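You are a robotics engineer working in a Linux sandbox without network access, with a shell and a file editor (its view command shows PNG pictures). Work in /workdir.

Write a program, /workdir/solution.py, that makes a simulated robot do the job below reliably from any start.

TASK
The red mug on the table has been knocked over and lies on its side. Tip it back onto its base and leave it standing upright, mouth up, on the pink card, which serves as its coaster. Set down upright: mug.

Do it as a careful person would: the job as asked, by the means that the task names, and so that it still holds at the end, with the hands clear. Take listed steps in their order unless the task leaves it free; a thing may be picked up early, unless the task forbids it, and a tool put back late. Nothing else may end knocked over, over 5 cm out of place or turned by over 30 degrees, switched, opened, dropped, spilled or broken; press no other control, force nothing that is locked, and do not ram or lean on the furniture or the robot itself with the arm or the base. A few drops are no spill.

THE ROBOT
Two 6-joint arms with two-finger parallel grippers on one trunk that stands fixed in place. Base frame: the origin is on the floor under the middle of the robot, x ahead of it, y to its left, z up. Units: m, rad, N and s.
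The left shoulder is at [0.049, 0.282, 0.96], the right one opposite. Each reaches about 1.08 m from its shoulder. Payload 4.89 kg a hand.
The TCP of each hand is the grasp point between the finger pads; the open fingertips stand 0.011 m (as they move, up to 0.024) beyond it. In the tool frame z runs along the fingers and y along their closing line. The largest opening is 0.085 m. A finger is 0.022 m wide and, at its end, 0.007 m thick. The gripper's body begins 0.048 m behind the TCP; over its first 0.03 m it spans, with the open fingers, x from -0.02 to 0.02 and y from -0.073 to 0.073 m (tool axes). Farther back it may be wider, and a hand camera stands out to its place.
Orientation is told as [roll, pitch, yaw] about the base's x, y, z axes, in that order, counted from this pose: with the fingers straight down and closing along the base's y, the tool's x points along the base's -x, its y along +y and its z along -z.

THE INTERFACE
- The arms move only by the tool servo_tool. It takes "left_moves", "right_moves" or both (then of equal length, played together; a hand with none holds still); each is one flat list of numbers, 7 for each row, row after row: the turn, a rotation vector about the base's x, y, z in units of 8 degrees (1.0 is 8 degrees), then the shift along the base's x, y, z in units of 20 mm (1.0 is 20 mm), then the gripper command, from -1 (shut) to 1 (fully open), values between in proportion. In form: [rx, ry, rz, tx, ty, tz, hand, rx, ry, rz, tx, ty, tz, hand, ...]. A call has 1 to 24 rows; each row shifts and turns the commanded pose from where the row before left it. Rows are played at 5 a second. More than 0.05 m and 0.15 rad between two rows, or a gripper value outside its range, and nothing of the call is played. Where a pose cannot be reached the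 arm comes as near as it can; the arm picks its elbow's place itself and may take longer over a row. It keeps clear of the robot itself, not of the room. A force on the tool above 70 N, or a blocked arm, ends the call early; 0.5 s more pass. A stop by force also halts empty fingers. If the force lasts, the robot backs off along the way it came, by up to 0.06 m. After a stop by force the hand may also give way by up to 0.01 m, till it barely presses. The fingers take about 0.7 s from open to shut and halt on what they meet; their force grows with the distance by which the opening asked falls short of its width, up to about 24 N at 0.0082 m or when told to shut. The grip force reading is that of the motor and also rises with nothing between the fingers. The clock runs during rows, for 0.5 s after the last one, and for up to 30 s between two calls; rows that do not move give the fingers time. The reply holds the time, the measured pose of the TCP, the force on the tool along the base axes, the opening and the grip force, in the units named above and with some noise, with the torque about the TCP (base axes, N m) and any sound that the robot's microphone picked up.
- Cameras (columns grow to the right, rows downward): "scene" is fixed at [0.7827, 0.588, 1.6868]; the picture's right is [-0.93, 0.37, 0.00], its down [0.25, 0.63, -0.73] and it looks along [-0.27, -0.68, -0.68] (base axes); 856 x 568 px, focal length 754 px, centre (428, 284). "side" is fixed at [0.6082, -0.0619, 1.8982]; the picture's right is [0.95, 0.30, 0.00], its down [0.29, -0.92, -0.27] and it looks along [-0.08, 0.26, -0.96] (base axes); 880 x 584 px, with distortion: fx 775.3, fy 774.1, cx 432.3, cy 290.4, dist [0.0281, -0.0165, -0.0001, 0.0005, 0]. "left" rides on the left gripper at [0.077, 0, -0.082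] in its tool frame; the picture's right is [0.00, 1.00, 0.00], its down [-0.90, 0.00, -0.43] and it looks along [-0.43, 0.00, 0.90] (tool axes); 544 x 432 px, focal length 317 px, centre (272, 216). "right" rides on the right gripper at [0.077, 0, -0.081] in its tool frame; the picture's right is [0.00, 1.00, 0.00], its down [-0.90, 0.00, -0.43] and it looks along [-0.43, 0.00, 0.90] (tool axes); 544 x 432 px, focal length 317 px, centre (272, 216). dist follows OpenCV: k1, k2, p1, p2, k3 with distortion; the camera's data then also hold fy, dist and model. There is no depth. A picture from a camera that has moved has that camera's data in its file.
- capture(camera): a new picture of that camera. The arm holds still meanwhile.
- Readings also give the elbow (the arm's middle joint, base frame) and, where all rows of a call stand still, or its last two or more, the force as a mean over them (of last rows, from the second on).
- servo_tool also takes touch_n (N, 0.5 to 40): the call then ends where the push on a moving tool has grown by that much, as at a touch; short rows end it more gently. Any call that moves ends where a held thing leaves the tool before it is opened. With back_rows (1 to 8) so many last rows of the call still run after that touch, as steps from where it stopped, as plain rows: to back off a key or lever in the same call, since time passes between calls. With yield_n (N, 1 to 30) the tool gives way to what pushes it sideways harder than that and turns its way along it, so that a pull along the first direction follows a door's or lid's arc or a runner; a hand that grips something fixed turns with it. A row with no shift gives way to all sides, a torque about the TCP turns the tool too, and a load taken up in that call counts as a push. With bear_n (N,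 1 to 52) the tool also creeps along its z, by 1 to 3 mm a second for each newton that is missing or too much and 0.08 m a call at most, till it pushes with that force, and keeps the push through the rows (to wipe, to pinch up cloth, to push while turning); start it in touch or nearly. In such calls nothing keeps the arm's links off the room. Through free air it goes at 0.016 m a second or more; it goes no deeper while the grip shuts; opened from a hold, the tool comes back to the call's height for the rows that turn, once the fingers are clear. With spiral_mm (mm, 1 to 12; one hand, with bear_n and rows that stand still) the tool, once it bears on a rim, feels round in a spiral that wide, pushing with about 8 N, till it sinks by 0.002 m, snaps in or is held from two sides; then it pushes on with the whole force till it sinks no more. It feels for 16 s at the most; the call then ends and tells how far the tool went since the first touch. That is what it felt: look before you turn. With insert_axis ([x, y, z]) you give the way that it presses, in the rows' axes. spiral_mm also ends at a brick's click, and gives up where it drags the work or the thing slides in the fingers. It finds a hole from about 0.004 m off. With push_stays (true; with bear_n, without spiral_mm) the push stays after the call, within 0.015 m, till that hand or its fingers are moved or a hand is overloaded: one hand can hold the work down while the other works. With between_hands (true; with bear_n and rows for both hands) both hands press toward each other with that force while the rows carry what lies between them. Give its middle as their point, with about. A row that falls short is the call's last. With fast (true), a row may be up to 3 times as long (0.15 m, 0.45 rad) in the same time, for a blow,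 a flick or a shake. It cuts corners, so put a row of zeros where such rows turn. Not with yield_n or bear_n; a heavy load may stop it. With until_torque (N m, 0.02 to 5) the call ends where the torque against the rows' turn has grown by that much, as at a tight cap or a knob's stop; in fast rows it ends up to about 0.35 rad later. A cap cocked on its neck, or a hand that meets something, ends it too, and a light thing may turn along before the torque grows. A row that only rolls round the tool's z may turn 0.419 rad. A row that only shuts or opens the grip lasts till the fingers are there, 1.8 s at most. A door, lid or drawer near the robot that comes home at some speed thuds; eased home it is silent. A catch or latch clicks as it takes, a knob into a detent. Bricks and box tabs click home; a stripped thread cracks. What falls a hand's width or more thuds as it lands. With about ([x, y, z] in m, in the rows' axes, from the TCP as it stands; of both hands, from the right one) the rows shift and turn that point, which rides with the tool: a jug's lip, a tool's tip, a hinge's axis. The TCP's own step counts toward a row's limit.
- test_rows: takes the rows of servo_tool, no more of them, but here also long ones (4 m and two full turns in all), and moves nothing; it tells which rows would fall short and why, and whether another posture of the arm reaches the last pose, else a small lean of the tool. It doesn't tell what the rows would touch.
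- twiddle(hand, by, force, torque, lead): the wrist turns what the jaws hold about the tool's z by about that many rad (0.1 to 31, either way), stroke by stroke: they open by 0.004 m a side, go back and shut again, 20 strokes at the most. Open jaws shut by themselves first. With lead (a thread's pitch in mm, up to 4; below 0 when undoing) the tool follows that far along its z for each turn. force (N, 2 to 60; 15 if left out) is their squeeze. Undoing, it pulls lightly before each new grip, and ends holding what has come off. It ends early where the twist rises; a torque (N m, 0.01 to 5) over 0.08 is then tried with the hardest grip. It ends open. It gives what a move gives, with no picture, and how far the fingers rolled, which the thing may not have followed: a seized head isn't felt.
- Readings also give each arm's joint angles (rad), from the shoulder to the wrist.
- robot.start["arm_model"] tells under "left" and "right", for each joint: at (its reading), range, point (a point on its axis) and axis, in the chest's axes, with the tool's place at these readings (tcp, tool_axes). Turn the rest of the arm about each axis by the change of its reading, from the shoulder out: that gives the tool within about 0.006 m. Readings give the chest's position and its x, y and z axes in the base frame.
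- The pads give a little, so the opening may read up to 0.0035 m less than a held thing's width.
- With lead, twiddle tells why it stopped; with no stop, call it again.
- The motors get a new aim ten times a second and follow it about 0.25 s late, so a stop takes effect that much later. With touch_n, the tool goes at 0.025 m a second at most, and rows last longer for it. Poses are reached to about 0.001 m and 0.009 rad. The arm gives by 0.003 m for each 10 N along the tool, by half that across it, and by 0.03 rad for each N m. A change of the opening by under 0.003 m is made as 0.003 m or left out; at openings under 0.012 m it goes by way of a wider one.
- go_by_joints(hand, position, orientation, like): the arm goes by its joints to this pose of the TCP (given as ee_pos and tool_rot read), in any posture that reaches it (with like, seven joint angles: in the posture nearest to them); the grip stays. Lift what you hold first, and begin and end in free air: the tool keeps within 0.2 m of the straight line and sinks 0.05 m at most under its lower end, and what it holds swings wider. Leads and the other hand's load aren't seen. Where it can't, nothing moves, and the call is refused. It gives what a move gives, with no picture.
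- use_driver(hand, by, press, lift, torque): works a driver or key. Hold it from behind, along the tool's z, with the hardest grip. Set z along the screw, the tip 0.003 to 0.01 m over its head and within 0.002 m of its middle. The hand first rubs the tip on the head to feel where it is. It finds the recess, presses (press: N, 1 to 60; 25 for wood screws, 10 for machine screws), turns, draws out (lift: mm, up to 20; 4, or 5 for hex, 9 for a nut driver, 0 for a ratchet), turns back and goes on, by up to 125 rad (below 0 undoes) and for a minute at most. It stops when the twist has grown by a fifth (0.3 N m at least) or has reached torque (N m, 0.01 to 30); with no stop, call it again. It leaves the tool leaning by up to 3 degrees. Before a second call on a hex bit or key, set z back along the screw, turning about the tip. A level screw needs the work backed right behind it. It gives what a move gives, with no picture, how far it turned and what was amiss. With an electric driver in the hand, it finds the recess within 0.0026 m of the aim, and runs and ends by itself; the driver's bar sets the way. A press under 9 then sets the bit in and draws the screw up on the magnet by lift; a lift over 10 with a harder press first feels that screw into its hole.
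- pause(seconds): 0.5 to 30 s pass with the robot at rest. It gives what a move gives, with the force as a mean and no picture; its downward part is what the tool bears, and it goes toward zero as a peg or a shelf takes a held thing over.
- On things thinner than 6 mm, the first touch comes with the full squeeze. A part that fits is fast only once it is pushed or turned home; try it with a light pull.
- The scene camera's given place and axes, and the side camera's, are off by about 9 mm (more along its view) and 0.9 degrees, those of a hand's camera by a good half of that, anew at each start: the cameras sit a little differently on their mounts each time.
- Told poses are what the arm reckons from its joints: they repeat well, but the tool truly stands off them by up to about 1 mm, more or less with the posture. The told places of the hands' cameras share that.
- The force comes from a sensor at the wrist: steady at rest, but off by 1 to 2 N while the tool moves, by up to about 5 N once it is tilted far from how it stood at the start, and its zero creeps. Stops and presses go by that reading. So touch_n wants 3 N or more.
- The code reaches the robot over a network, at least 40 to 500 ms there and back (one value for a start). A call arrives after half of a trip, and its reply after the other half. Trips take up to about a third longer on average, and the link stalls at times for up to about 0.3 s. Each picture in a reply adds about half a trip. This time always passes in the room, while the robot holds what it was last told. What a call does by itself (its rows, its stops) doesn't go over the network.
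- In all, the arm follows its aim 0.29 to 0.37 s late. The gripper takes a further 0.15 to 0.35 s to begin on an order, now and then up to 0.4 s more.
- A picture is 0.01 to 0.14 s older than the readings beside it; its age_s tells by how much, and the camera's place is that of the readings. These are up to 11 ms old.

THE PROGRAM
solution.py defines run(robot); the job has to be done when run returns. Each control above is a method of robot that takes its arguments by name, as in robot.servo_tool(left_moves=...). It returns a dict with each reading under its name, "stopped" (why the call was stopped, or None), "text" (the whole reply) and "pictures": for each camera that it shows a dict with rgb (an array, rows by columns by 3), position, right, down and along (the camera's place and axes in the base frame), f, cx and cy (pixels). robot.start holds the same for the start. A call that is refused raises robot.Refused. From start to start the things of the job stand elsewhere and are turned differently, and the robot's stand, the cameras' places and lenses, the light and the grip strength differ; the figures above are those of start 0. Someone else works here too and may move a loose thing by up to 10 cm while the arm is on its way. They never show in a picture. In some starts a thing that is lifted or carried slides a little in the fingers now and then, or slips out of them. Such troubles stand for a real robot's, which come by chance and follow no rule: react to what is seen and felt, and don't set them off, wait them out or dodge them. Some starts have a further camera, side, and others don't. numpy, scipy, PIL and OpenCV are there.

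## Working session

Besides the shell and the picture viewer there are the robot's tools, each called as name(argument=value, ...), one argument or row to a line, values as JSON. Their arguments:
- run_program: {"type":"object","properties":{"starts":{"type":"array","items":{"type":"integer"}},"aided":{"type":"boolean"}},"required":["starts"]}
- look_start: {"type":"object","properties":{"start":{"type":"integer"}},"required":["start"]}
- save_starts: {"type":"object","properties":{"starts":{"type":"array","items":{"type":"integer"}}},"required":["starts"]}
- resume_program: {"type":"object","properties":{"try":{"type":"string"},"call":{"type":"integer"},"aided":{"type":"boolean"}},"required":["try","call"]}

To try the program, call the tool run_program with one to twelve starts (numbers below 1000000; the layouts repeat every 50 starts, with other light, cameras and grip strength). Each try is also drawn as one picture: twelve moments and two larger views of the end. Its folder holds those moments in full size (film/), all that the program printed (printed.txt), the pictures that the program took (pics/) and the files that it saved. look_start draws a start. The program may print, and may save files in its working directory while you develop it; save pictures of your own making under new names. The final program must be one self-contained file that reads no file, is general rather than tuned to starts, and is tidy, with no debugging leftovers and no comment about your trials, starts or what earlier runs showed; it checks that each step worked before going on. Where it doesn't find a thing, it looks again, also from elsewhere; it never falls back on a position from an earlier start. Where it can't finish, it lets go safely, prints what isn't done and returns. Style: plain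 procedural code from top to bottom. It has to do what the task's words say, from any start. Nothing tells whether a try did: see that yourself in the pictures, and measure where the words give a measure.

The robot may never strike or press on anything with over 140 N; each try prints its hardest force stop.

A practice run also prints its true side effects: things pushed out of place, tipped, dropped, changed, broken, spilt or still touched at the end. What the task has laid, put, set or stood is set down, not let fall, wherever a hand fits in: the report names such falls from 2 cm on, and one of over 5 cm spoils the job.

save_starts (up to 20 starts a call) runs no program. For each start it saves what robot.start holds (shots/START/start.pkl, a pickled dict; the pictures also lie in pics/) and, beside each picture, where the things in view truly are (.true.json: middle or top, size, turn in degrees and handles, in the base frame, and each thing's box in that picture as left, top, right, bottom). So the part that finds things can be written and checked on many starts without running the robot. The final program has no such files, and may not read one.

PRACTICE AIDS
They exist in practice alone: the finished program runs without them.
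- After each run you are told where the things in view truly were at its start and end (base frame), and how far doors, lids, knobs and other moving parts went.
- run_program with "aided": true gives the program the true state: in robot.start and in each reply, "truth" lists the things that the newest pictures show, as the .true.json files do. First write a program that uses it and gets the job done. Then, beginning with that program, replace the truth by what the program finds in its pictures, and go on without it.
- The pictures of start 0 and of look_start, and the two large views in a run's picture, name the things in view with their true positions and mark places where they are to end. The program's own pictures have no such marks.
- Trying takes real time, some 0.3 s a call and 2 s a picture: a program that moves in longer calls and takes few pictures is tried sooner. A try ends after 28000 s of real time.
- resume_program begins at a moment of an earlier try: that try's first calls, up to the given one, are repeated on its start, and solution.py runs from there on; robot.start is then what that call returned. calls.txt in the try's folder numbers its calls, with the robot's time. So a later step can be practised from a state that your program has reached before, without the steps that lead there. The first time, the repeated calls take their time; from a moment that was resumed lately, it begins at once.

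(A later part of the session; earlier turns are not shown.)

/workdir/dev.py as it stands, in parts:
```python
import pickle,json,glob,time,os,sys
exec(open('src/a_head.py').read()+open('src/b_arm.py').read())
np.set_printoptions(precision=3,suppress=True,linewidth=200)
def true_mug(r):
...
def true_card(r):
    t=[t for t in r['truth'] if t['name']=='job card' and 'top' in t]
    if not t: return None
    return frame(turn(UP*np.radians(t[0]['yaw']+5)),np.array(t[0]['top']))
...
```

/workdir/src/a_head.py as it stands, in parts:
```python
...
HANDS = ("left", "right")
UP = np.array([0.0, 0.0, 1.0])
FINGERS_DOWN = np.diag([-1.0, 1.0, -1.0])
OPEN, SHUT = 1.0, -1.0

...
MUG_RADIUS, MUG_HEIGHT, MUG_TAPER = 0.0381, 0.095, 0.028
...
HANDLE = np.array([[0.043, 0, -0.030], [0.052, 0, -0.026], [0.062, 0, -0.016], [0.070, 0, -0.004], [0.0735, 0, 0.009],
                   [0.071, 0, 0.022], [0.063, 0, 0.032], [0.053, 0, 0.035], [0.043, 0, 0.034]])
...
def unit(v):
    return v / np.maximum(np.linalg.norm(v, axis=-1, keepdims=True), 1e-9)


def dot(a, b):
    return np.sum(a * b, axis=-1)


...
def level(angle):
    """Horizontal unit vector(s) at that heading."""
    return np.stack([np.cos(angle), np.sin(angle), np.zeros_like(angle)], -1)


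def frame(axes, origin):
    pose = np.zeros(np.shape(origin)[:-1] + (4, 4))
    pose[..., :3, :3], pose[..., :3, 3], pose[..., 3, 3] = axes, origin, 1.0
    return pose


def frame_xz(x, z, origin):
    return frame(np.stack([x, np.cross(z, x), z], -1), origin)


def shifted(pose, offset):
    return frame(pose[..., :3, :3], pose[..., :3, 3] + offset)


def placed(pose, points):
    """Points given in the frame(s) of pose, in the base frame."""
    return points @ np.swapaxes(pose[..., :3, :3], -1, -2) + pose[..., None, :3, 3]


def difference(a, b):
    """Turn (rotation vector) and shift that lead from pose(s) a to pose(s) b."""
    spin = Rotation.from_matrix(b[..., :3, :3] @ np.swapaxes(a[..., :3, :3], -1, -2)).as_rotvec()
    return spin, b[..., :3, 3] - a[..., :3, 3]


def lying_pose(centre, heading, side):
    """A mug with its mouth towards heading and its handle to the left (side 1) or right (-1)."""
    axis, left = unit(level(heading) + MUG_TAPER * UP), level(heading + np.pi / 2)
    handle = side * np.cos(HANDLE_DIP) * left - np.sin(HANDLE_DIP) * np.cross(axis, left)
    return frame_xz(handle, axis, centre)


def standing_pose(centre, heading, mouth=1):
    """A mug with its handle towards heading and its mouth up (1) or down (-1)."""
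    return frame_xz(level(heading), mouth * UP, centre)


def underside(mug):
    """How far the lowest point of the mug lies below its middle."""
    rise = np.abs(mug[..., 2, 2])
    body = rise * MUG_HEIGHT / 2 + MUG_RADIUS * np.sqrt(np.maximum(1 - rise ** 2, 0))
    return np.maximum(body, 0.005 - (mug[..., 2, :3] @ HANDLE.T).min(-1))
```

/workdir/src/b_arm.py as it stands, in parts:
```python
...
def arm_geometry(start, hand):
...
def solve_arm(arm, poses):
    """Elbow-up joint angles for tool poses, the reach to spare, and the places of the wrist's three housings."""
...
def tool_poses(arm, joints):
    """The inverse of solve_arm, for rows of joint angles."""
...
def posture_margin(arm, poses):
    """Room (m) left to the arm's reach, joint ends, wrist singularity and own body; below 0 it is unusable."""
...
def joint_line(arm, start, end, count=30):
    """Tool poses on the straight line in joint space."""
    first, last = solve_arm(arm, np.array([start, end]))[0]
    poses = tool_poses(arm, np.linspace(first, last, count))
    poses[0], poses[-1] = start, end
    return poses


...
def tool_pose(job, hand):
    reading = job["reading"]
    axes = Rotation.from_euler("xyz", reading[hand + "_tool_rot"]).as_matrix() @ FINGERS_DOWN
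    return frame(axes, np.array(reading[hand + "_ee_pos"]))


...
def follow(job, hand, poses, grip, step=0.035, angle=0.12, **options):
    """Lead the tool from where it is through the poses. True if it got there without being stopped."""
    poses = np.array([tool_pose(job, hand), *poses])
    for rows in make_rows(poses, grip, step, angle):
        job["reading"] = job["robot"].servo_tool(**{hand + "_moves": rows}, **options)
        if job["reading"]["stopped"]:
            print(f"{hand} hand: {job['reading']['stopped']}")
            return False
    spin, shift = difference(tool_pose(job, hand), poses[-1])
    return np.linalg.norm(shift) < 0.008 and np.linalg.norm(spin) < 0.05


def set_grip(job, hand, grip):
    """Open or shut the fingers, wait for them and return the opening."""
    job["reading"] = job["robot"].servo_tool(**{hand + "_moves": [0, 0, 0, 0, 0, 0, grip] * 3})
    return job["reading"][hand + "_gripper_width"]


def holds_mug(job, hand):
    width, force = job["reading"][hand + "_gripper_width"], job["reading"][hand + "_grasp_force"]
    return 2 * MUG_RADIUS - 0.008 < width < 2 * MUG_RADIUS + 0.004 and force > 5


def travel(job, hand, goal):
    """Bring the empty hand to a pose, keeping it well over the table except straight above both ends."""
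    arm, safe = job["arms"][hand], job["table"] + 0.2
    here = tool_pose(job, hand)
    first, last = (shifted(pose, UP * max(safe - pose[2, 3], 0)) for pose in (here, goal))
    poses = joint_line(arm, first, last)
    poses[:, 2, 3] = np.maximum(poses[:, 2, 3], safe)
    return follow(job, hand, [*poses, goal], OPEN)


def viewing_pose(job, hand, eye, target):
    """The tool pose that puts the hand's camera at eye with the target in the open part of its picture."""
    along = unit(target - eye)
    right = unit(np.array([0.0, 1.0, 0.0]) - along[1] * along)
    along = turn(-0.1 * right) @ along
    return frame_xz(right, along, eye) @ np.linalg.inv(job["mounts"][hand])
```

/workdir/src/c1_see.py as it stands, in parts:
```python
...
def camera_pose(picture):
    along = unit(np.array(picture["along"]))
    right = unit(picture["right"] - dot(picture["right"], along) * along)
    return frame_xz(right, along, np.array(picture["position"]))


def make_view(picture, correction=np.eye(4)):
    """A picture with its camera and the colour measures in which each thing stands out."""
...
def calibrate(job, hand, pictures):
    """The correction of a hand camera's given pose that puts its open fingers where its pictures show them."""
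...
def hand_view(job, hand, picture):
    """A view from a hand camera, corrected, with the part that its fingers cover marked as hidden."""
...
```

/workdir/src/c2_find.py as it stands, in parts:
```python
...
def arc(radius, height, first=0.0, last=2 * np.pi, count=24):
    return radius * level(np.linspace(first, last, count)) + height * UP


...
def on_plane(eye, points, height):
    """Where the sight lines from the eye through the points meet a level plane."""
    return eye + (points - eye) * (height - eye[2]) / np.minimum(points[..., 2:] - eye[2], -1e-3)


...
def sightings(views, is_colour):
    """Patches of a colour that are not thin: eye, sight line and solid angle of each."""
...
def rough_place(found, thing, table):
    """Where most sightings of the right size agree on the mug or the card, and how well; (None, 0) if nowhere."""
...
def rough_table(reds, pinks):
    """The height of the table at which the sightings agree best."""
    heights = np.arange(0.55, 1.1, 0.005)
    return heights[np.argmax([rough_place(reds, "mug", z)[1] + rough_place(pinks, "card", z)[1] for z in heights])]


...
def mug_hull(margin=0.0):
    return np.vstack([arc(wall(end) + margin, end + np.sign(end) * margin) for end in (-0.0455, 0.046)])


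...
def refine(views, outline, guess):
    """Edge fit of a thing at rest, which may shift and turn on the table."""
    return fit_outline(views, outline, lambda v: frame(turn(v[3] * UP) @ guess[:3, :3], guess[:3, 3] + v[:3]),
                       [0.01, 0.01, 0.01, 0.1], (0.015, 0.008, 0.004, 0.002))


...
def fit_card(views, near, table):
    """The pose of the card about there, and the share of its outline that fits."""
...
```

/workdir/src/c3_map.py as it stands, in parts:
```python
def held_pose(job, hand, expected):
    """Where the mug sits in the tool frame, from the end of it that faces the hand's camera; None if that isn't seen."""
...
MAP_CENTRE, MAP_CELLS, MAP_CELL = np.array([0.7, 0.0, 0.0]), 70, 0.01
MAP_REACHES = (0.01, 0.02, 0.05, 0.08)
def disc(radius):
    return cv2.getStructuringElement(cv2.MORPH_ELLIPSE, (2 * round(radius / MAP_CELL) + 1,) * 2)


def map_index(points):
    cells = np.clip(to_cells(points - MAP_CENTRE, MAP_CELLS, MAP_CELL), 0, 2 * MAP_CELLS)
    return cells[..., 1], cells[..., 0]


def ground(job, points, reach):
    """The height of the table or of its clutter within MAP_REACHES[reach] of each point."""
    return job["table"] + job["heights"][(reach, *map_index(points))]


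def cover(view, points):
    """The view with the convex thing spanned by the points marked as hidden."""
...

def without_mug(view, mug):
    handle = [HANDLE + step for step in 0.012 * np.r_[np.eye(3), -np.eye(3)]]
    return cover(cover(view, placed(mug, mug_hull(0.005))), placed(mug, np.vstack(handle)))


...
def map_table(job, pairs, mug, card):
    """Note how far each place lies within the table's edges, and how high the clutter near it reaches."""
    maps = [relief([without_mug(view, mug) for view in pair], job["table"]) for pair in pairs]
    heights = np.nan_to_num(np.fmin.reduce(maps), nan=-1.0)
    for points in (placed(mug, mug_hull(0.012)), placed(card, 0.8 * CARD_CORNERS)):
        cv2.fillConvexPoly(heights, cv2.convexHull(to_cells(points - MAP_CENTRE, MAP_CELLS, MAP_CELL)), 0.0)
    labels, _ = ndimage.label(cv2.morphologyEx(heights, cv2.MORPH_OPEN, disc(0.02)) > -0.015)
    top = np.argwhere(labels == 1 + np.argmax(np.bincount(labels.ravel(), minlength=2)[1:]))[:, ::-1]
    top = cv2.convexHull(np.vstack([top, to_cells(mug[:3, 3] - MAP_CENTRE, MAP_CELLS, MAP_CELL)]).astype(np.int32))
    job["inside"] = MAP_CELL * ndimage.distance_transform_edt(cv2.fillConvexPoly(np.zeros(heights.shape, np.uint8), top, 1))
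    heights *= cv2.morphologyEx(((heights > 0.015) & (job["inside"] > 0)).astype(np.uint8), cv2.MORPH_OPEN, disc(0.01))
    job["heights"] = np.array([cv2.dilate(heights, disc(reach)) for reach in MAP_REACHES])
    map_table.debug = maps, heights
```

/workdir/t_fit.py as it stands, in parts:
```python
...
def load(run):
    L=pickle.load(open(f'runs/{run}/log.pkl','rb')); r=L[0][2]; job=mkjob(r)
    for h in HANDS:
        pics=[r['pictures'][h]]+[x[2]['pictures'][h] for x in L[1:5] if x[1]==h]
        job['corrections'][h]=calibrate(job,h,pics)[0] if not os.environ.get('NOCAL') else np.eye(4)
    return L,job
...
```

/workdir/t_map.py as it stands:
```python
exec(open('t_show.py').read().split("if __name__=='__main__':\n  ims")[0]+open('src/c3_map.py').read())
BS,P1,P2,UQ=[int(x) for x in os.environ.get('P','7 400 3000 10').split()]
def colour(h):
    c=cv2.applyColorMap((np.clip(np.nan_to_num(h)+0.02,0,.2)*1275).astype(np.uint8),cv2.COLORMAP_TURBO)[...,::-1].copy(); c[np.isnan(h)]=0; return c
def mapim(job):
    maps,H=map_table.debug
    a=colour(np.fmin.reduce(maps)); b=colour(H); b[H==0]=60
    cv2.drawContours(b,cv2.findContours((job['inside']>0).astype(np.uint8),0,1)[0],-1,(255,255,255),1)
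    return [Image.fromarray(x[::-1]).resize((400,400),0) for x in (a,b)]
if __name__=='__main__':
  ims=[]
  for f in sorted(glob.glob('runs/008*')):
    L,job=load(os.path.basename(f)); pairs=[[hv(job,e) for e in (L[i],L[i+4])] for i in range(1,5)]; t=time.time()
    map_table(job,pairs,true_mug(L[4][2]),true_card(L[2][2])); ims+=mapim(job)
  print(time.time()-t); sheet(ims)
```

View /workdir/view/m.png

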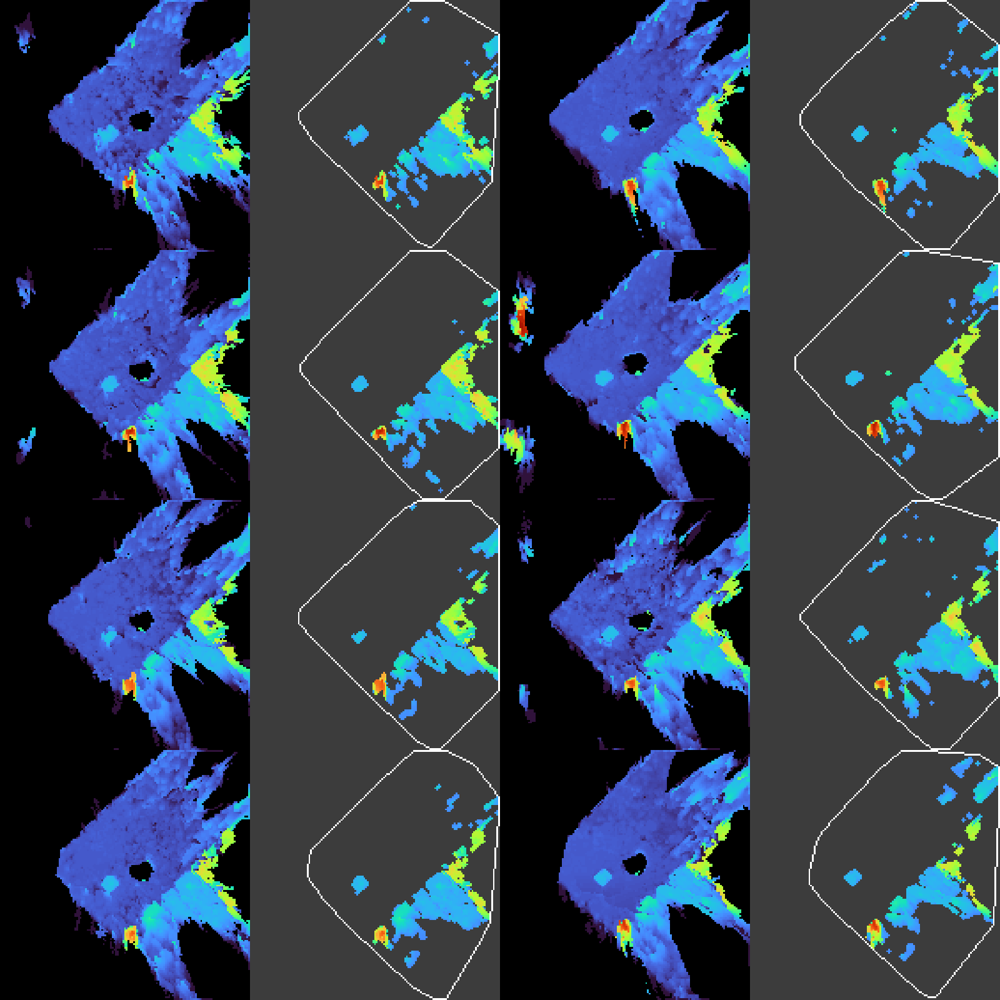

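```bash
cd /workdir && python3 - <<'EOF'
c=open('src/c3_map.py').read()
c=c.replace('''def without_mug(view, mug):
    handle = [HANDLE + step for step in 0.012 * np.r_[np.eye(3), -np.eye(3)]]
    return cover(cover(view, placed(mug, mug_hull(0.005))), placed(mug, np.vstack(handle)))''','''def without_mug(view, mug, margin):
    handle = [HANDLE + step for step in (0.007 + margin) * np.r_[np.eye(3), -np.eye(3)]]
    return cover(cover(view, placed(mug, mug_hull(margin))), placed(mug, np.vstack(handle)))''')
c=c.replace("without_mug(view, mug) for","without_mug(view, mug, 0.014) for")
c=c.replace('''    heights *= cv2.morphologyEx(((heights > 0.015) & (job["inside"] > 0)).astype(np.uint8), cv2.MORPH_OPEN, disc(0.01))
''','''    labels, _ = ndimage.label(ndimage.binary_opening((heights > 0.015) & (job["inside"] > 0)))
    heights *= (labels > 0) & (np.bincount(labels.ravel())[labels] > 8)
''')
open('src/c3_map.py','w').write(c)
a=open('src/a_head.py').read()
a=a.replace("OPEN, SHUT = 1.0, -1.0","OPEN, HOLD = 1.0, 0.5  # HOLD squeezes the mug with full force but doesn't chase it if it slides")
open('src/a_head.py','w').write(a)
b=open('src/b_arm.py').read()
b=b[:b.index("def travel")]+b[b.index("def viewing_pose"):]
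b=b.replace('''        job["reading"] = job["robot"].servo_tool(**{hand + "_moves": rows}, **options)
        if job["reading"]["stopped"]:
            print(f"{hand} hand: {job['reading']['stopped']}")
            return False
''','''        job["reading"] = job["robot"].servo_tool(**{hand + "_moves": rows}, **options)
        if job["reading"]["stopped"]:
            return False
''')
open('src/b_arm.py','w').write(b)
EOF
cat > src/d_plan.py <<'EOF'


# ---------------------------------------------------------------- planning

# The open hand as balls in the tool frame: x, y, z, radius.
HAND_BALLS = np.array([[x, y, 0.013, 0.0] for x in (-0.011, 0.011) for y in (-0.05, 0.05)]
                      + [[0, y, -0.06, 0.022] for y in (-0.055, 0.055)]
                      + [[0, 0, -0.09, 0.042], [0, 0, -0.14, 0.045], [0, 0, -0.19, 0.045], [0.086, 0, -0.1, 0.032]])
HOUSING_RADIUS = 0.07
MUG_POINTS = np.vstack([HANDLE[::2]] + [arc(MUG_RADIUS, end * MUG_HEIGHT, count=9)[1:] for end in (-0.5, 0.0, 0.5)])
CARRY_HEIGHT = 0.018
# Grips: slant of the fingers in degrees, and how far the TCP lies along the mug's axis and beyond it. The palm stays clear.
GRIP_SHAPES = ((0, 0.004, 0.002), (10, 0.004, 0.002), (15, 0.004, 0.002), (20, 0.004, 0.0), (25, 0.006, -0.003),
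               (40, 0.028, 0.0), (60, 0.024, 0.002))


def clearance(job, hand, poses):
    """Least room (m) between the table with its clutter and the hand or wrist, beyond a safety gap."""
    balls, housings = placed(poses, HAND_BALLS[:, :3]), solve_arm(job["arms"][hand], poses)[2]
    gaps = np.where(HAND_BALLS[:, 3] > 0, HAND_BALLS[:, 3] + 0.01, 0.003)
    fingers = balls[..., 2] - gaps - ground(job, balls, np.digitize(HAND_BALLS[:, 3], [0.01, 0.04]))
    return np.minimum(fingers.min(-1), (housings[..., 2] - HOUSING_RADIUS - 0.015 - ground(job, housings, 3)).min(-1))


def way_out(pose, distance):
    """The pose that far up and back, reached without any shift along the fingers' closing line."""
    closing, fingers = pose[..., :3, 1], pose[..., :3, 2]
    return shifted(pose, distance * unit(UP - closing[..., 2:] * closing - 0.3 * fingers))


def working_margin(job, hand, poses):
    """The room at poses where the hand takes or leaves the mug, and on the way out of them; below 0 they are unusable."""
    arm = job["arms"][hand]
    return np.min([posture_margin(arm, poses), posture_margin(arm, way_out(poses, 0.08)), 3 * clearance(job, hand, poses)], axis=0)


def all_grips():
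    """Ways to take the mug across its body, clear of the handle: tool poses in the mug's frame, and what each costs.

    The hand leans towards one end of the mug, which its camera then sees. Grips at the middle hold best."""
    poses, costs = [], []
    for (slant, along, depth), around, end in itertools.product(GRIP_SHAPES, (129, -129, 140, -140, 180), (1, -1)):
        out, cos, sin = level(np.radians(around)), np.cos(np.radians(slant)), np.sin(np.radians(slant))
        fingers = -cos * out - sin * end * UP
        poses.append(frame_xz(cos * end * UP - sin * out, fingers, along * end * UP + depth * fingers))
        costs.append(30 * along + 0.02 * min(abs(slant - 16), 15) + 0.2 * (abs(around) != 129))
    return np.array(poses), np.array(costs)


def open_places(job, spacing, room):
    """Places on the table at least room from its edges, with no clutter near."""
    steps = np.arange(-MAP_CELLS, MAP_CELLS, spacing) * MAP_CELL
    places = MAP_CENTRE + np.stack(np.meshgrid(steps, steps, job["table"]), -1).reshape(-1, 3)
    return places[(job["inside"][map_index(places)] >= room) & (ground(job, places, 3) <= job["table"])]


def carry_path(job, hand, mug, goal, grip):
    """Poses that take the held mug to above its goal, low over the table, and their cost; (None, inf) if out of reach.

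    The mug is turned on its way to a place well within the table's edges, and from there only shifted."""
    arm, start, end = job["arms"][hand], mug[:3, 3] * [1, 1, 0], goal[:3, 3] * [1, 1, 0]
    places = open_places(job, 4, 0.1) * [1, 1, 0]
    lengths = np.linalg.norm(places - start, axis=1) + np.linalg.norm(places - end, axis=1)
    places = np.vstack([end, places[np.argsort(lengths)[:40]]])
    staged = frame(goal[:3, :3], places + goal[2, 3] * UP)
    first, last = solve_arm(arm, mug @ grip)[0], solve_arm(arm, staged @ grip)[0]
    t, rest = np.linspace(0, 1, 25)[:, None], np.linspace(0, 1, 11)[1:, None]
    shares = np.array([np.c_[np.repeat(t ** lead, 5, axis=1), 1 - (1 - t) ** lead] for lead in (1, 2, 0.6)])[:, None]
    joints = first + shares * (last - first)[:, None]
    turning = tool_poses(arm, joints.reshape(-1, 6)).reshape(3, len(places), len(t), 4, 4) @ np.linalg.inv(grip)
    turning[:, :, 0], turning[..., :3, 3] = mug, start + t * (places - start)[:, None]
    shifting = frame(goal[:3, :3], places[:, None] + rest * (end - places)[:, None])
    paths = np.concatenate([np.concatenate([part, shifting], axis=1) for part in turning])
    paths[..., 2, 3] = job["table"] + underside(paths)

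    points = placed(paths, MUG_POINTS)
    needed = np.maximum((ground(job, points, 1) - points[..., 2]).max(-1), -clearance(job, hand, paths @ grip))
    lift = CARRY_HEIGHT + ndimage.maximum_filter1d(np.maximum(needed, 0), 3)
    paths[..., 2, 3] += lift
    near_edge = np.maximum(0.12 - job["inside"][map_index(paths[..., :3, 3])], 0) * np.hypot(paths[..., 0, 2], paths[..., 1, 2])
    length = np.linalg.norm(np.diff(paths[..., :3, 3], axis=1), axis=-1).sum(1)
    margin = posture_margin(arm, paths @ grip).min(1)
    costs = 2 * length + 30 * (lift.max(1) - CARRY_HEIGHT) + 20 * near_edge.max(1) - 10 * np.minimum(margin, 0.015)
    costs[margin < 0] = np.inf
    return (paths[np.argmin(costs)], costs.min()) if margin.max() >= 0 else (None, np.inf)


def plan_move(job, mug, goals, goal_costs, held=None):
    """The best hand, grip, goal and path by which the mug can be taken to one of the goals; None if there is none.

    held is the hand and grip that hold the mug already, if any."""
    grips, grip_costs = (held[1][None], [0.0]) if held else all_grips()
    options = []
    for hand in held[:1] if held else HANDS:
        at_mug = np.ones(1) if held else working_margin(job, hand, mug @ grips)
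        for k in np.flatnonzero(at_mug > 0):
            at_goal = working_margin(job, hand, goals @ grips[k])
            joints = solve_arm(job["arms"][hand], np.concatenate([[mug], goals]) @ grips[k])[0]
            costs = (goal_costs + grip_costs[k] + 0.1 * np.abs(joints[1:] - joints[0]).max(1)
                     - 20 * min(at_mug[k], 0.012) - 15 * np.minimum(at_goal, 0.03))
            options += [(costs[g], hand, k, g) for g in np.flatnonzero(at_goal > 0)]
    best, lowest = None, np.inf
    for rank, (cost, hand, k, g) in enumerate(sorted(options)[:150]):
        if best and rank >= 25:
            break
        path, more = carry_path(job, hand, mug, goals[g], grips[k])
        if cost + more < lowest:
            best, lowest = {"hand": hand, "grip": grips[k], "goal": goals[g], "path": path}, cost + more
    return best


def card_goals(job, card):
    """The mug standing in the middle of the card with its handle any way round, dearer where that is cramped."""
    centre = np.r_[card[:2, 3], card[2, 3] + MUG_HEIGHT / 2]
    goals = np.array([standing_pose(centre, heading) for heading in np.radians(np.arange(0.0, 360.0, 10.0))])
    handles = placed(goals, HANDLE)
    return goals, 2.0 * (ground(job, handles, 1) > handles[..., 2] - 0.005).any(1)


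def halfway_goals(job, mug, card):
    """Ways to stand or lay the mug on open table from which one more grip takes it to the card."""
    places = open_places(job, 7, 0.12)
    places = places[np.linalg.norm(places - card[:3, 3], axis=1) > 0.12]
    places = places[np.argsort(np.linalg.norm(places - (mug[:3, 3] + card[:3, 3]) / 2, axis=1))[:6]]
    goals = np.array([pose for place in places for heading in np.radians(np.arange(0.0, 360.0, 30.0))
                      for pose in (standing_pose(place + MUG_HEIGHT / 2 * UP, heading),
                                   *(lying_pose(place + MUG_RADIUS * UP, heading, side) for side in (1, -1)))]).reshape(-1, 4, 4)
    costs = np.full(len(goals), np.inf)
    for hand, (grip, cost) in itertools.product(HANDS, zip(*all_grips())):
        if len(goals) and working_margin(job, hand, card_goals(job, card)[0] @ grip).max() > 0.005:
            costs = np.where(working_margin(job, hand, goals @ grip) > 0.01, np.minimum(costs, cost), costs)
    return goals[costs < np.inf], (costs + 0.3 * (goals[:, 2, 2] < 0.5))[costs < np.inf]
EOF
cat > src/e_main.py <<'EOF'


# ---------------------------------------------------------------- looking

SEARCH_PLACES = ((0.5, 0.0), (0.85, 0.0), (0.7, 0.35), (0.7, -0.35))


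def travel(job, hand, goal):
    """Bring the empty hand to a pose, keeping it well over the table except straight above both ends."""
    safe = job["table"] + 0.2
    first, last = (shifted(pose, UP * max(safe - pose[2, 3], 0)) for pose in (tool_pose(job, hand), goal))
    poses = joint_line(job["arms"][hand], first, last)
    poses[:, 2, 3] = np.maximum(poses[:, 2, 3], safe)
    poses[:, 2, 3] += np.clip(0.03 - clearance(job, hand, poses), 0, 0.1)
    return follow(job, hand, [*poses, goal], OPEN)


def capture(job, camera):
    return job["robot"].capture(camera=camera)["pictures"][camera]


def look_at(job, target):
    """Point both hand cameras at a place from either side. Each gives two views, the nearer one first."""
    over = np.array([np.clip(target[0] - 0.12, 0.33, 0.7), np.clip(target[1], -0.25, 0.25), job["table"] + 0.4])
    eyes = {hand: over + [0, 0.2 * job["arms"][hand]["side"], 0] for hand in HANDS}
    in_the_way = [np.linalg.norm(eyes[other] - tool_pose(job, hand)[:3, 3]) for hand, other in (HANDS, HANDS[::-1])]
    pairs = []
    for hand in HANDS if in_the_way[0] < in_the_way[1] else HANDS[::-1]:
        pose = viewing_pose(job, hand, eyes[hand], target)
        travel(job, hand, shifted(pose, [0, 0.06 * job["arms"][hand]["side"], 0]))
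        outer = capture(job, hand)
        follow(job, hand, [pose], OPEN)
        pictures = [capture(job, hand), outer]
        if job["calibrated"][hand] < 0.8:
            correction, share = calibrate(job, hand, [job["robot"].start["pictures"][hand], *pictures])
            if share > job["calibrated"][hand]:
                job["corrections"][hand], job["calibrated"][hand] = correction, share
        pairs.append([hand_view(job, hand, picture) for picture in pictures])
    return pairs


def find(job, thing, hint, mug=None):
    """Find the mug or the card: at the hint, else where the fixed cameras show it, else all over the table.

    Returns its pose, or None, and the pairs of views that showed it."""
    is_colour, fit, height = (is_red, fit_mug, underside) if thing == "mug" else (is_pink, fit_card, lambda pose: 0.002)
    for near in (hint, "fixed", *(np.r_[place, job["table"]] for place in SEARCH_PLACES)):
        if isinstance(near, str):
            views = [make_view(capture(job, camera)) for camera in job["robot"].start["pictures"] if camera not in HANDS]
            near = rough_place(sightings(views, is_colour), thing, job["table"])[0]
        for _ in range(3):
            if near is None:
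                break
            pairs = look_at(job, near)
            views = [pair[0] if mug is None else without_mug(pair[0], mug, 0.005) for pair in pairs]
            spot = rough_place(sightings(views, is_colour), thing, job["table"])[0]
            places = [near] if spot is None or np.linalg.norm((spot - near)[:2]) < 0.03 else [near, spot]
            pose, share = max((fit(views, place, job["table"]) for place in places), key=lambda found: found[1])
            if share > 0.55 and np.linalg.norm((pose[:3, 3] - near)[:2]) < 0.1:
                job["table"] = pose[2, 3] - height(pose)
                return pose, pairs
            near = pose[:3, 3] if share > 0.55 else places[1] if len(places) > 1 else None
    return None, []


def moved_card(job, hand, card):
    """The card's new pose if the hand's camera clearly shows it somewhere else, or None."""
    pose, share = fit_card([hand_view(job, hand, capture(job, hand))], card[:3, 3], card[2, 3])
    if share > 0.7 and np.linalg.norm((pose - card)[:2, 3]) > 0.018:
        eye = np.array(tool_pose(job, hand) @ job["mounts"][hand])[:3, 3]
        return frame(pose[:3, :3], on_plane(eye, pose[:3, 3], card[2, 3]))
    return None


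# ---------------------------------------------------------------- handling the mug

def let_go(job, hand):
    set_grip(job, hand, OPEN)
    follow(job, hand, [way_out(tool_pose(job, hand), 0.08)], OPEN, step=0.012)


def present_grip(job, hand, grip):
    """The grip as it is now, given the last one known; None if the mug is gone or no longer sits firmly."""
    held = held_pose(job, hand, np.linalg.inv(grip)) if holds_mug(job, hand) else None
    if held is None:
        return None
    grip = np.linalg.inv(held)
    short_of_axis = -dot(grip[:2, 3], unit(grip[:2, 2]))
    return grip if short_of_axis < 0.009 and abs(grip[2, 3]) < 0.04 else None


def pick_up(job, hand, mug, grip):
    """Close the hand round the mug after a last look from near by. Returns the grip that it has, or None."""
    if not travel(job, hand, way_out(mug @ grip, 0.08)):
        print("The hand did not get above the mug.")
        return None
    seen, share = refine([hand_view(job, hand, capture(job, hand))], mug_outline, mug)
    spin, shift = difference(mug, seen)
    if share < 0.4 or np.linalg.norm(shift) > 0.02 or np.linalg.norm(spin) > 0.2:
        print("The mug is no longer where it was.")
        return None
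    pose = seen @ grip
    if follow(job, hand, [way_out(pose, 0.065)], OPEN, step=0.012):
        follow(job, hand, [pose], OPEN, step=0.005, touch_n=5)
    if np.linalg.norm((tool_pose(job, hand) - pose)[:3, 3]) < 0.006:
        set_grip(job, hand, HOLD)
        grip = present_grip(job, hand, np.linalg.inv(seen) @ tool_pose(job, hand))
        if grip is not None:
            return grip
    print("The fingers did not get round the mug.")
    let_go(job, hand)
    return None


def lower(job, hand, pose):
    """Lower the held mug from that pose until it rests on something. True if it does."""
    depths = np.arange(0.0, 0.1, 0.002)
    room = clearance(job, hand, shifted(frame(pose[:3, :3], np.tile(pose[:3, 3], (len(depths), 1))), -depths[:, None] * UP))
    depth = depths[room > min(room[0], 0) - 0.0081].max()
    follow(job, hand, [shifted(pose, -depth * UP)], HOLD, step=0.003, touch_n=4)
    return bool(job["reading"]["stopped"])


def carry(job, plan, grip, card):
    """Take the held mug along its path, checking after each stretch how it sits and, if given, where the card is.

    Returns the tool pose that sets the mug on its goal, or None if it has to be put down before."""
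    hand, other = plan["hand"], HANDS[plan["hand"] == "left"]
    path, count = plan["path"], 1
    for _ in range(40):
        arrived = follow(job, hand, path[:count] @ grip, HOLD, step=0.025, angle=0.1)
        grip = present_grip(job, hand, grip) if arrived else None
        if grip is None:
            print("The mug slipped." if arrived or not holds_mug(job, hand) else "The arm was held up.")
            return None
        path = path[count:]
        poses = np.concatenate([path, [plan["goal"]]]) @ grip
        elsewhere = None if card is None else moved_card(job, other, card)
        if elsewhere is not None or min(posture_margin(job["arms"][hand], poses).min(), clearance(job, hand, poses).min()) < -0.006:
            print("The mug has shifted in the fingers." if elsewhere is None else "The card has been moved.")
            card = card if elsewhere is None else elsewhere
            goals = (plan["goal"][None], 0.0) if card is None else card_goals(job, card)
            plan = plan_move(job, tool_pose(job, hand) @ np.linalg.inv(grip), *goals, held=(hand, grip))
            if plan is None:
                return None
            path = plan["path"]
        if not len(path):
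            return plan["goal"] @ grip
        spins, shifts = difference(np.concatenate([[tool_pose(job, hand) @ np.linalg.inv(grip)], path[:-1]]), path)
        effort = np.cumsum(np.maximum(np.linalg.norm(shifts, axis=1) / 0.09, np.linalg.norm(spins, axis=1) / 0.5))
        count = max(np.searchsorted(effort, 1.001 * effort[-1] / np.ceil(effort[-1] + 1e-6)), 1)
    return None


def move_mug(job, plan, mug, card, to_card):
    """Pick the mug up, carry it to the plan's goal and set it down; or, if it slips, put it down where it is."""
    hand, other = plan["hand"], HANDS[plan["hand"] == "left"]
    eye = np.array([0.45, 0.42 * job["arms"][other]["side"], job["table"] + 0.43])
    travel(job, other, viewing_pose(job, other, eye, card[:3, 3]))
    grip = pick_up(job, hand, mug, plan["grip"])
    if grip is None:
        return mug[:3, 3]
    pose = carry(job, plan, grip, card if to_card else None)
    if pose is not None:
        follow(job, hand, [shifted(pose, 0.01 * UP)], HOLD, step=0.008)
    if job["reading"][hand + "_grasp_force"] > 5:
        lower(job, hand, tool_pose(job, hand))
    place = tool_pose(job, hand)[:3, 3]
    let_go(job, hand)
    return place


# ---------------------------------------------------------------- the job

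def begin(robot):
    """What is known from the start: the arms, the cameras, and roughly the table, the mug and the card."""
    job = {"robot": robot, "reading": robot.start, "arms": {hand: arm_geometry(robot.start, hand) for hand in HANDS},
           "corrections": {hand: np.eye(4) for hand in HANDS}, "calibrated": {hand: 0.4 for hand in HANDS},
           "heights": np.zeros((len(MAP_REACHES), 2 * MAP_CELLS + 1, 2 * MAP_CELLS + 1))}
    pictures = robot.start["pictures"]
    job["mounts"] = {hand: np.linalg.inv(tool_pose(job, hand)) @ camera_pose(pictures[hand]) for hand in HANDS}
    views = [make_view(picture) for picture in pictures.values()]
    reds, pinks = sightings(views, is_red), sightings(views, is_pink)
    job["table"] = rough_table(reds, pinks)
    return job, rough_place(reds, "mug", job["table"])[0], rough_place(pinks, "card", job["table"])[0]


def run(robot):
    job, mug_hint, card_hint = begin(robot)
    for attempts_left in range(12, -1, -1):
        mug, mug_pairs = find(job, "mug", mug_hint)
        card, card_pairs = find(job, "card", card_hint, mug)
        if mug is None or card is None:
            print(f"Not done: the {'mug' if mug is None else 'card'} was not found on the table.")
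            return
        mug_hint, card_hint = mug[:3, 3], card[:3, 3]
        upright, offset = mug[2, 2] > 0.9, np.linalg.norm((mug - card)[:2, 3])
        if upright and offset < 0.012:
            print(f"Done: the mug stands upright on the card, {1000 * offset:.0f} mm from its middle.")
            return
        if not attempts_left:
            break
        map_table(job, mug_pairs + card_pairs, mug, card)
        direct = plan_move(job, mug, *card_goals(job, card))
        plan = direct or plan_move(job, mug, *halfway_goals(job, mug, card))
        if plan:
            mug_hint = move_mug(job, plan, mug, card, bool(direct))
        else:
            print("No way was found to take the mug.")
    print(f"Not done: the mug {'stands' if upright else 'is not upright,'} {1000 * offset:.0f} mm from the middle of the card.")
EOF
cat > build.sh <<'EOF'
cd /workdir; cat src/a_head.py src/b_arm.py src/c1_see.py src/c2_find.py src/c3_map.py src/d_plan.py src/e_main.py $1 > solution.py
EOF
cat > t_plan2.py <<'EOF'
exec(open('t_map.py').read().split("if __name__=='__main__':\n  ims")[0]+open('src/d_plan.py').read())
def desc(job,plan,mug):
    if not plan: return 'NONE'
    g=plan['grip']; P=plan['path']; lift=P[:,2,3]-job['table']-underside(P)
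    return f"{plan['hand']} slant {np.degrees(np.arcsin(-g[2,2])):.0f} az {np.degrees(np.arctan2(-g[1,2],-g[0,2])):.0f} via {P[24,:2,3]} lift {lift.max():.3f} j {np.degrees(solve_arm(job['arms'][plan['hand']],plan['goal']@g)[0]).round()}"
if __name__=='__main__':
  ims=[]
  for f in sorted(glob.glob('runs/008*')):
    L,job=load(os.path.basename(f)); pairs=[[hv(job,e) for e in (L[i],L[i+4])] for i in range(1,5)]
    mug,card=true_mug(L[4][2]),true_card(L[2][2]); map_table(job,pairs,mug,card)
    pickle.dump((job,mug,card),open(f+'/job.pkl','wb'))
    t=time.time(); plan=plan_move(job,mug,*card_goals(job,card)); print(f[-7:],card[:2,3],desc(job,plan,mug),round(time.time()-t,1))
EOF
python3 t_plan2.py
```

```text
start10 [0.416 0.109] left slant 15 az -129 via [0.44 0.1 ] lift 0.018 j [ 42.  46.  79.  54. 126. -11.] 0.3
start11 [0.535 0.173] left slant 15 az -129 via [0.535 0.173] lift 0.018 j [ 21.  59.  54.  38. 108.  -5.] 0.3
start13 [0.424 0.069] left slant 15 az -129 via [0.48 0.1 ] lift 0.018 j [ 44.  50.  70.  49. 124. -10.] 0.3
start52 [0.331 0.064] left slant 15 az -129 via [0.4 0.1] lift 0.018 j [ 53.  43.  84.  56. 125. -11.] 0.3
start53 [0.448 0.143] left slant 15 az -129 via [0.48 0.14] lift 0.018 j [19. 50. 71. 46. 90.  0.] 0.3
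_start6 [0.406 0.024] left slant 15 az -129 via [0.52 0.06] lift 0.018 j [17. 43. 85. 57. 53. 11.] 0.3
_start7 [0.571 0.204] left slant 15 az -129 via [0.571 0.204] lift 0.018 j [ 20.  59.  53.  39. 117.  -8.] 0.3
_start8 [0.596 0.18 ] left slant 15 az -129 via [0.596 0.18 ] lift 0.018 j [ 24.  62.  47.  37. 124. -10.] 0.3
```

```bash
cd /workdir && cat build.sh && wc -l src/* && cat src/a_head* src/b_arm*
```

```text
cd /workdir; cat src/a_head.py src/b_arm.py src/c1_see.py src/c2_find.py src/c3_map.py src/d_plan.py src/e_main.py $1 > solution.py
   91 src/a_head.py
  125 src/b_arm.py
  142 src/c1_see.py
  181 src/c2_find.py
   89 src/c3_map.py
  132 src/d_plan.py
   73 src/dev_aided.py
   23 src/dev_gather.py
  210 src/e_main.py
 1066 total
"""Stand the fallen red mug upright on the pink card.

The hand cameras find the mug, the card and the clutter. One hand takes the mug round its body,
turns it upright low over the table and sets it on the card by touch. The result is then looked
at again, and the same steps are repeated from whatever state the mug is in until it is right.
"""
import itertools

import cv2
import numpy as np
from scipy import ndimage
from scipy.optimize import least_squares
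from scipy.spatial.transform import Rotation

HANDS = ("left", "right")
UP = np.array([0.0, 0.0, 1.0])
FINGERS_DOWN = np.diag([-1.0, 1.0, -1.0])
OPEN, HOLD = 1.0, 0.5  # HOLD squeezes the mug with full force but doesn't chase it if it slides

# The mug's frame: origin in the middle of its body, z towards the mouth, x towards the handle.
MUG_RADIUS, MUG_HEIGHT, MUG_TAPER = 0.0381, 0.095, 0.028
MOUTH_RADIUS, BASE_RADIUS = 0.0375, 0.0332  # of the white inside and of the unglazed base
HANDLE = np.array([[0.043, 0, -0.030], [0.052, 0, -0.026], [0.062, 0, -0.016], [0.070, 0, -0.004], [0.0735, 0, 0.009],
                   [0.071, 0, 0.022], [0.063, 0, 0.032], [0.053, 0, 0.035], [0.043, 0, 0.034]])
HANDLE_DIP = np.radians(27)  # a lying mug rolls until its handle rests on the table
CARD_SIZE = np.array([0.127, 0.076])
CARD_CORNERS = np.array([[1, 1, 0], [-1, 1, 0], [-1, -1, 0], [1, -1, 0]]) * np.r_[CARD_SIZE / 2, 0]


# ---------------------------------------------------------------- geometry

def unit(v):
    return v / np.maximum(np.linalg.norm(v, axis=-1, keepdims=True), 1e-9)


def dot(a, b):
    return np.sum(a * b, axis=-1)


def turn(vector):
    return Rotation.from_rotvec(vector).as_matrix()


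def level(angle):
    """Horizontal unit vector(s) at that heading."""
    return np.stack([np.cos(angle), np.sin(angle), np.zeros_like(angle)], -1)


def frame(axes, origin):
    pose = np.zeros(np.shape(origin)[:-1] + (4, 4))
    pose[..., :3, :3], pose[..., :3, 3], pose[..., 3, 3] = axes, origin, 1.0
    return pose


def frame_xz(x, z, origin):
    return frame(np.stack([x, np.cross(z, x), z], -1), origin)


def shifted(pose, offset):
    return frame(pose[..., :3, :3], pose[..., :3, 3] + offset)


def placed(pose, points):
    """Points given in the frame(s) of pose, in the base frame."""
    return points @ np.swapaxes(pose[..., :3, :3], -1, -2) + pose[..., None, :3, 3]


def difference(a, b):
    """Turn (rotation vector) and shift that lead from pose(s) a to pose(s) b."""
    spin = Rotation.from_matrix(b[..., :3, :3] @ np.swapaxes(a[..., :3, :3], -1, -2)).as_rotvec()
    return spin, b[..., :3, 3] - a[..., :3, 3]


def lying_pose(centre, heading, side):
    """A mug with its mouth towards heading and its handle to the left (side 1) or right (-1)."""
    axis, left = unit(level(heading) + MUG_TAPER * UP), level(heading + np.pi / 2)
    handle = side * np.cos(HANDLE_DIP) * left - np.sin(HANDLE_DIP) * np.cross(axis, left)
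    return frame_xz(handle, axis, centre)


def standing_pose(centre, heading, mouth=1):
    """A mug with its handle towards heading and its mouth up (1) or down (-1)."""
    return frame_xz(level(heading), mouth * UP, centre)


def underside(mug):
    """How far the lowest point of the mug lies below its middle."""
    rise = np.abs(mug[..., 2, 2])
    body = rise * MUG_HEIGHT / 2 + MUG_RADIUS * np.sqrt(np.maximum(1 - rise ** 2, 0))
    return np.maximum(body, 0.005 - (mug[..., 2, :3] @ HANDLE.T).min(-1))


# ---------------------------------------------------------------- the arms

def arm_geometry(start, hand):
    model = start["arm_model"][hand]
    point = np.array(model["point"]) + start["chest position"]
    tcp = np.array(model["tcp"]) + start["chest position"]
    axis = np.array(model["axis"])
    return {"base": point[0], "side": 1.0 if hand == "left" else -1.0,
            "offset": dot(point[5] - point[0], axis[1]),
            "upper": np.linalg.norm(np.cross(point[3] - point[1], axis[1])),
            "fore": np.linalg.norm(np.cross(point[4] - point[3], axis[1])),
            "link": abs(dot(point[6] - point[5], axis[5])),
            "tool": abs(dot(tcp - point[5], axis[6])),
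            "range": np.delete(np.array(model["range"]), 2, axis=0)}


def solve_arm(arm, poses):
    """Elbow-up joint angles for tool poses, the reach to spare, and the places of the wrist's three housings."""
    x, y, z = (poses[..., :3, k] for k in range(3))
    wrist = poses[..., :3, 3] - arm["tool"] * z
    away = wrist - arm["base"]
    pan = np.arctan2(away[..., 1], away[..., 0])
    pan = pan - np.arcsin(np.clip(arm["offset"] / np.hypot(away[..., 0], away[..., 1]), -1, 1))
    out, left = level(pan), level(pan + np.pi / 2)
    link = unit(np.cross(z, left))
    knuckle = wrist - arm["link"] * link
    ahead, above = dot(knuckle - arm["base"], out), knuckle[..., 2] - arm["base"][2]
    upper, fore, span = arm["upper"], arm["fore"], np.hypot(ahead, above)
    bend = np.arccos(np.clip((span ** 2 - upper ** 2 - fore ** 2) / (2 * upper * fore), -1, 1))
    lean = np.arctan2(ahead, above) - np.arctan2(fore * np.sin(bend), upper + fore * np.cos(bend))
    joints = np.stack([-arm["side"] * pan, lean, bend, lean + bend + np.arctan2(link[..., 2], dot(link, out)),
                       np.arccos(np.clip(-arm["side"] * dot(z, left), -1, 1)),
                       arm["side"] * np.arctan2(-dot(y, link), -dot(x, link))], -1)
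    return joints, upper + fore - span, np.stack([wrist, knuckle, knuckle - arm["offset"] * left], -2)


def tool_poses(arm, joints):
    """The inverse of solve_arm, for rows of joint angles."""
    pan, lean, bend, pitch, swing, roll = joints.T[..., None]
    out, left = level(-arm["side"] * pan[:, 0]), level(-arm["side"] * pan[:, 0] + np.pi / 2)
    link = np.cos(pitch - lean - bend) * out + np.sin(pitch - lean - bend) * UP
    z = np.sin(swing) * np.cross(left, link) - arm["side"] * np.cos(swing) * left
    x = -np.cos(roll) * link + arm["side"] * np.sin(roll) * np.cross(z, link)
    knuckle = (arm["base"] + arm["offset"] * left + arm["upper"] * (np.sin(lean) * out + np.cos(lean) * UP)
               + arm["fore"] * (np.sin(lean + bend) * out + np.cos(lean + bend) * UP))
    return frame_xz(x, z, knuckle + arm["link"] * link + arm["tool"] * z)


def posture_margin(arm, poses):
    """Room (m) left to the arm's reach, joint ends, wrist singularity and own body; below 0 it is unusable."""
    joints, spare, housings = solve_arm(arm, poses)
    low, high = (arm["range"] + [0.07, -0.07]).T
    low[4], high[4] = 0.3, 2.5
    to_ends = 0.1 * np.minimum(joints - low, high - joints).min(-1)
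    to_shoulder = np.linalg.norm(housings[..., :2, :2] - arm["base"][:2], axis=-1).min(-1) - 0.2
    to_trunk = np.maximum(housings[..., 0] - 0.25, housings[..., 2] - arm["base"][2] - 0.05).min(-1)
    return np.min([spare - 0.008, to_ends, to_shoulder, to_trunk], axis=0)


def joint_line(arm, start, end, count=30):
    """Tool poses on the straight line in joint space."""
    first, last = solve_arm(arm, np.array([start, end]))[0]
    poses = tool_poses(arm, np.linspace(first, last, count))
    poses[0], poses[-1] = start, end
    return poses


# ---------------------------------------------------------------- moving

def tool_pose(job, hand):
    reading = job["reading"]
    axes = Rotation.from_euler("xyz", reading[hand + "_tool_rot"]).as_matrix() @ FINGERS_DOWN
    return frame(axes, np.array(reading[hand + "_ee_pos"]))


def make_rows(poses, grip, step, angle):
    """Servo rows along the poses that start and stop gently, at most step (m) and angle (rad) long."""
    spins, shifts = difference(poses[:-1], poses[1:])
    effort = np.maximum(np.linalg.norm(shifts, axis=1) / step, np.linalg.norm(spins, axis=1) / angle)
    marks = np.r_[0, np.cumsum(effort + 1e-6)]
    rows = []
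    calls = int(marks[-1] / 20) + 1
    count = int(marks[-1] / calls + 1) + (2 if marks[-1] > 1 else 0)
    speed = np.minimum(np.minimum(np.arange(count), np.arange(count)[::-1]) + 1, 3)
    progress = np.r_[0, np.cumsum(speed)] / speed.sum()
    for call in range(calls):
        where = np.interp((call + progress) / calls * marks[-1], marks, np.arange(len(poses)))
        index = np.minimum(where.astype(int), len(poses) - 2)
        part = (where - index)[:, None]
        aims = frame(turn(spins[index] * part) @ poses[index, :3, :3], poses[index, :3, 3] + shifts[index] * part)
        spin, shift = difference(aims[:-1], aims[1:])
        rows.append(np.c_[spin / np.radians(8), shift / 0.02, np.full(count, grip)].ravel().tolist())
    return rows


def follow(job, hand, poses, grip, step=0.035, angle=0.12, **options):
    """Lead the tool from where it is through the poses. True if it got there without being stopped."""
    poses = np.array([tool_pose(job, hand), *poses])
    for rows in make_rows(poses, grip, step, angle):
        job["reading"] = job["robot"].servo_tool(**{hand + "_moves": rows}, **options)
        if job["reading"]["stopped"]:
            return False
    spin, shift = difference(tool_pose(job, hand), poses[-1])
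    return np.linalg.norm(shift) < 0.008 and np.linalg.norm(spin) < 0.05


def set_grip(job, hand, grip):
    """Open or shut the fingers, wait for them and return the opening."""
    job["reading"] = job["robot"].servo_tool(**{hand + "_moves": [0, 0, 0, 0, 0, 0, grip] * 3})
    return job["reading"][hand + "_gripper_width"]


def holds_mug(job, hand):
    width, force = job["reading"][hand + "_gripper_width"], job["reading"][hand + "_grasp_force"]
    return 2 * MUG_RADIUS - 0.008 < width < 2 * MUG_RADIUS + 0.004 and force > 5


def viewing_pose(job, hand, eye, target):
    """The tool pose that puts the hand's camera at eye with the target in the open part of its picture."""
    along = unit(target - eye)
    right = unit(np.array([0.0, 1.0, 0.0]) - along[1] * along)
    along = turn(-0.1 * right) @ along
    return frame_xz(right, along, eye) @ np.linalg.inv(job["mounts"][hand])
```

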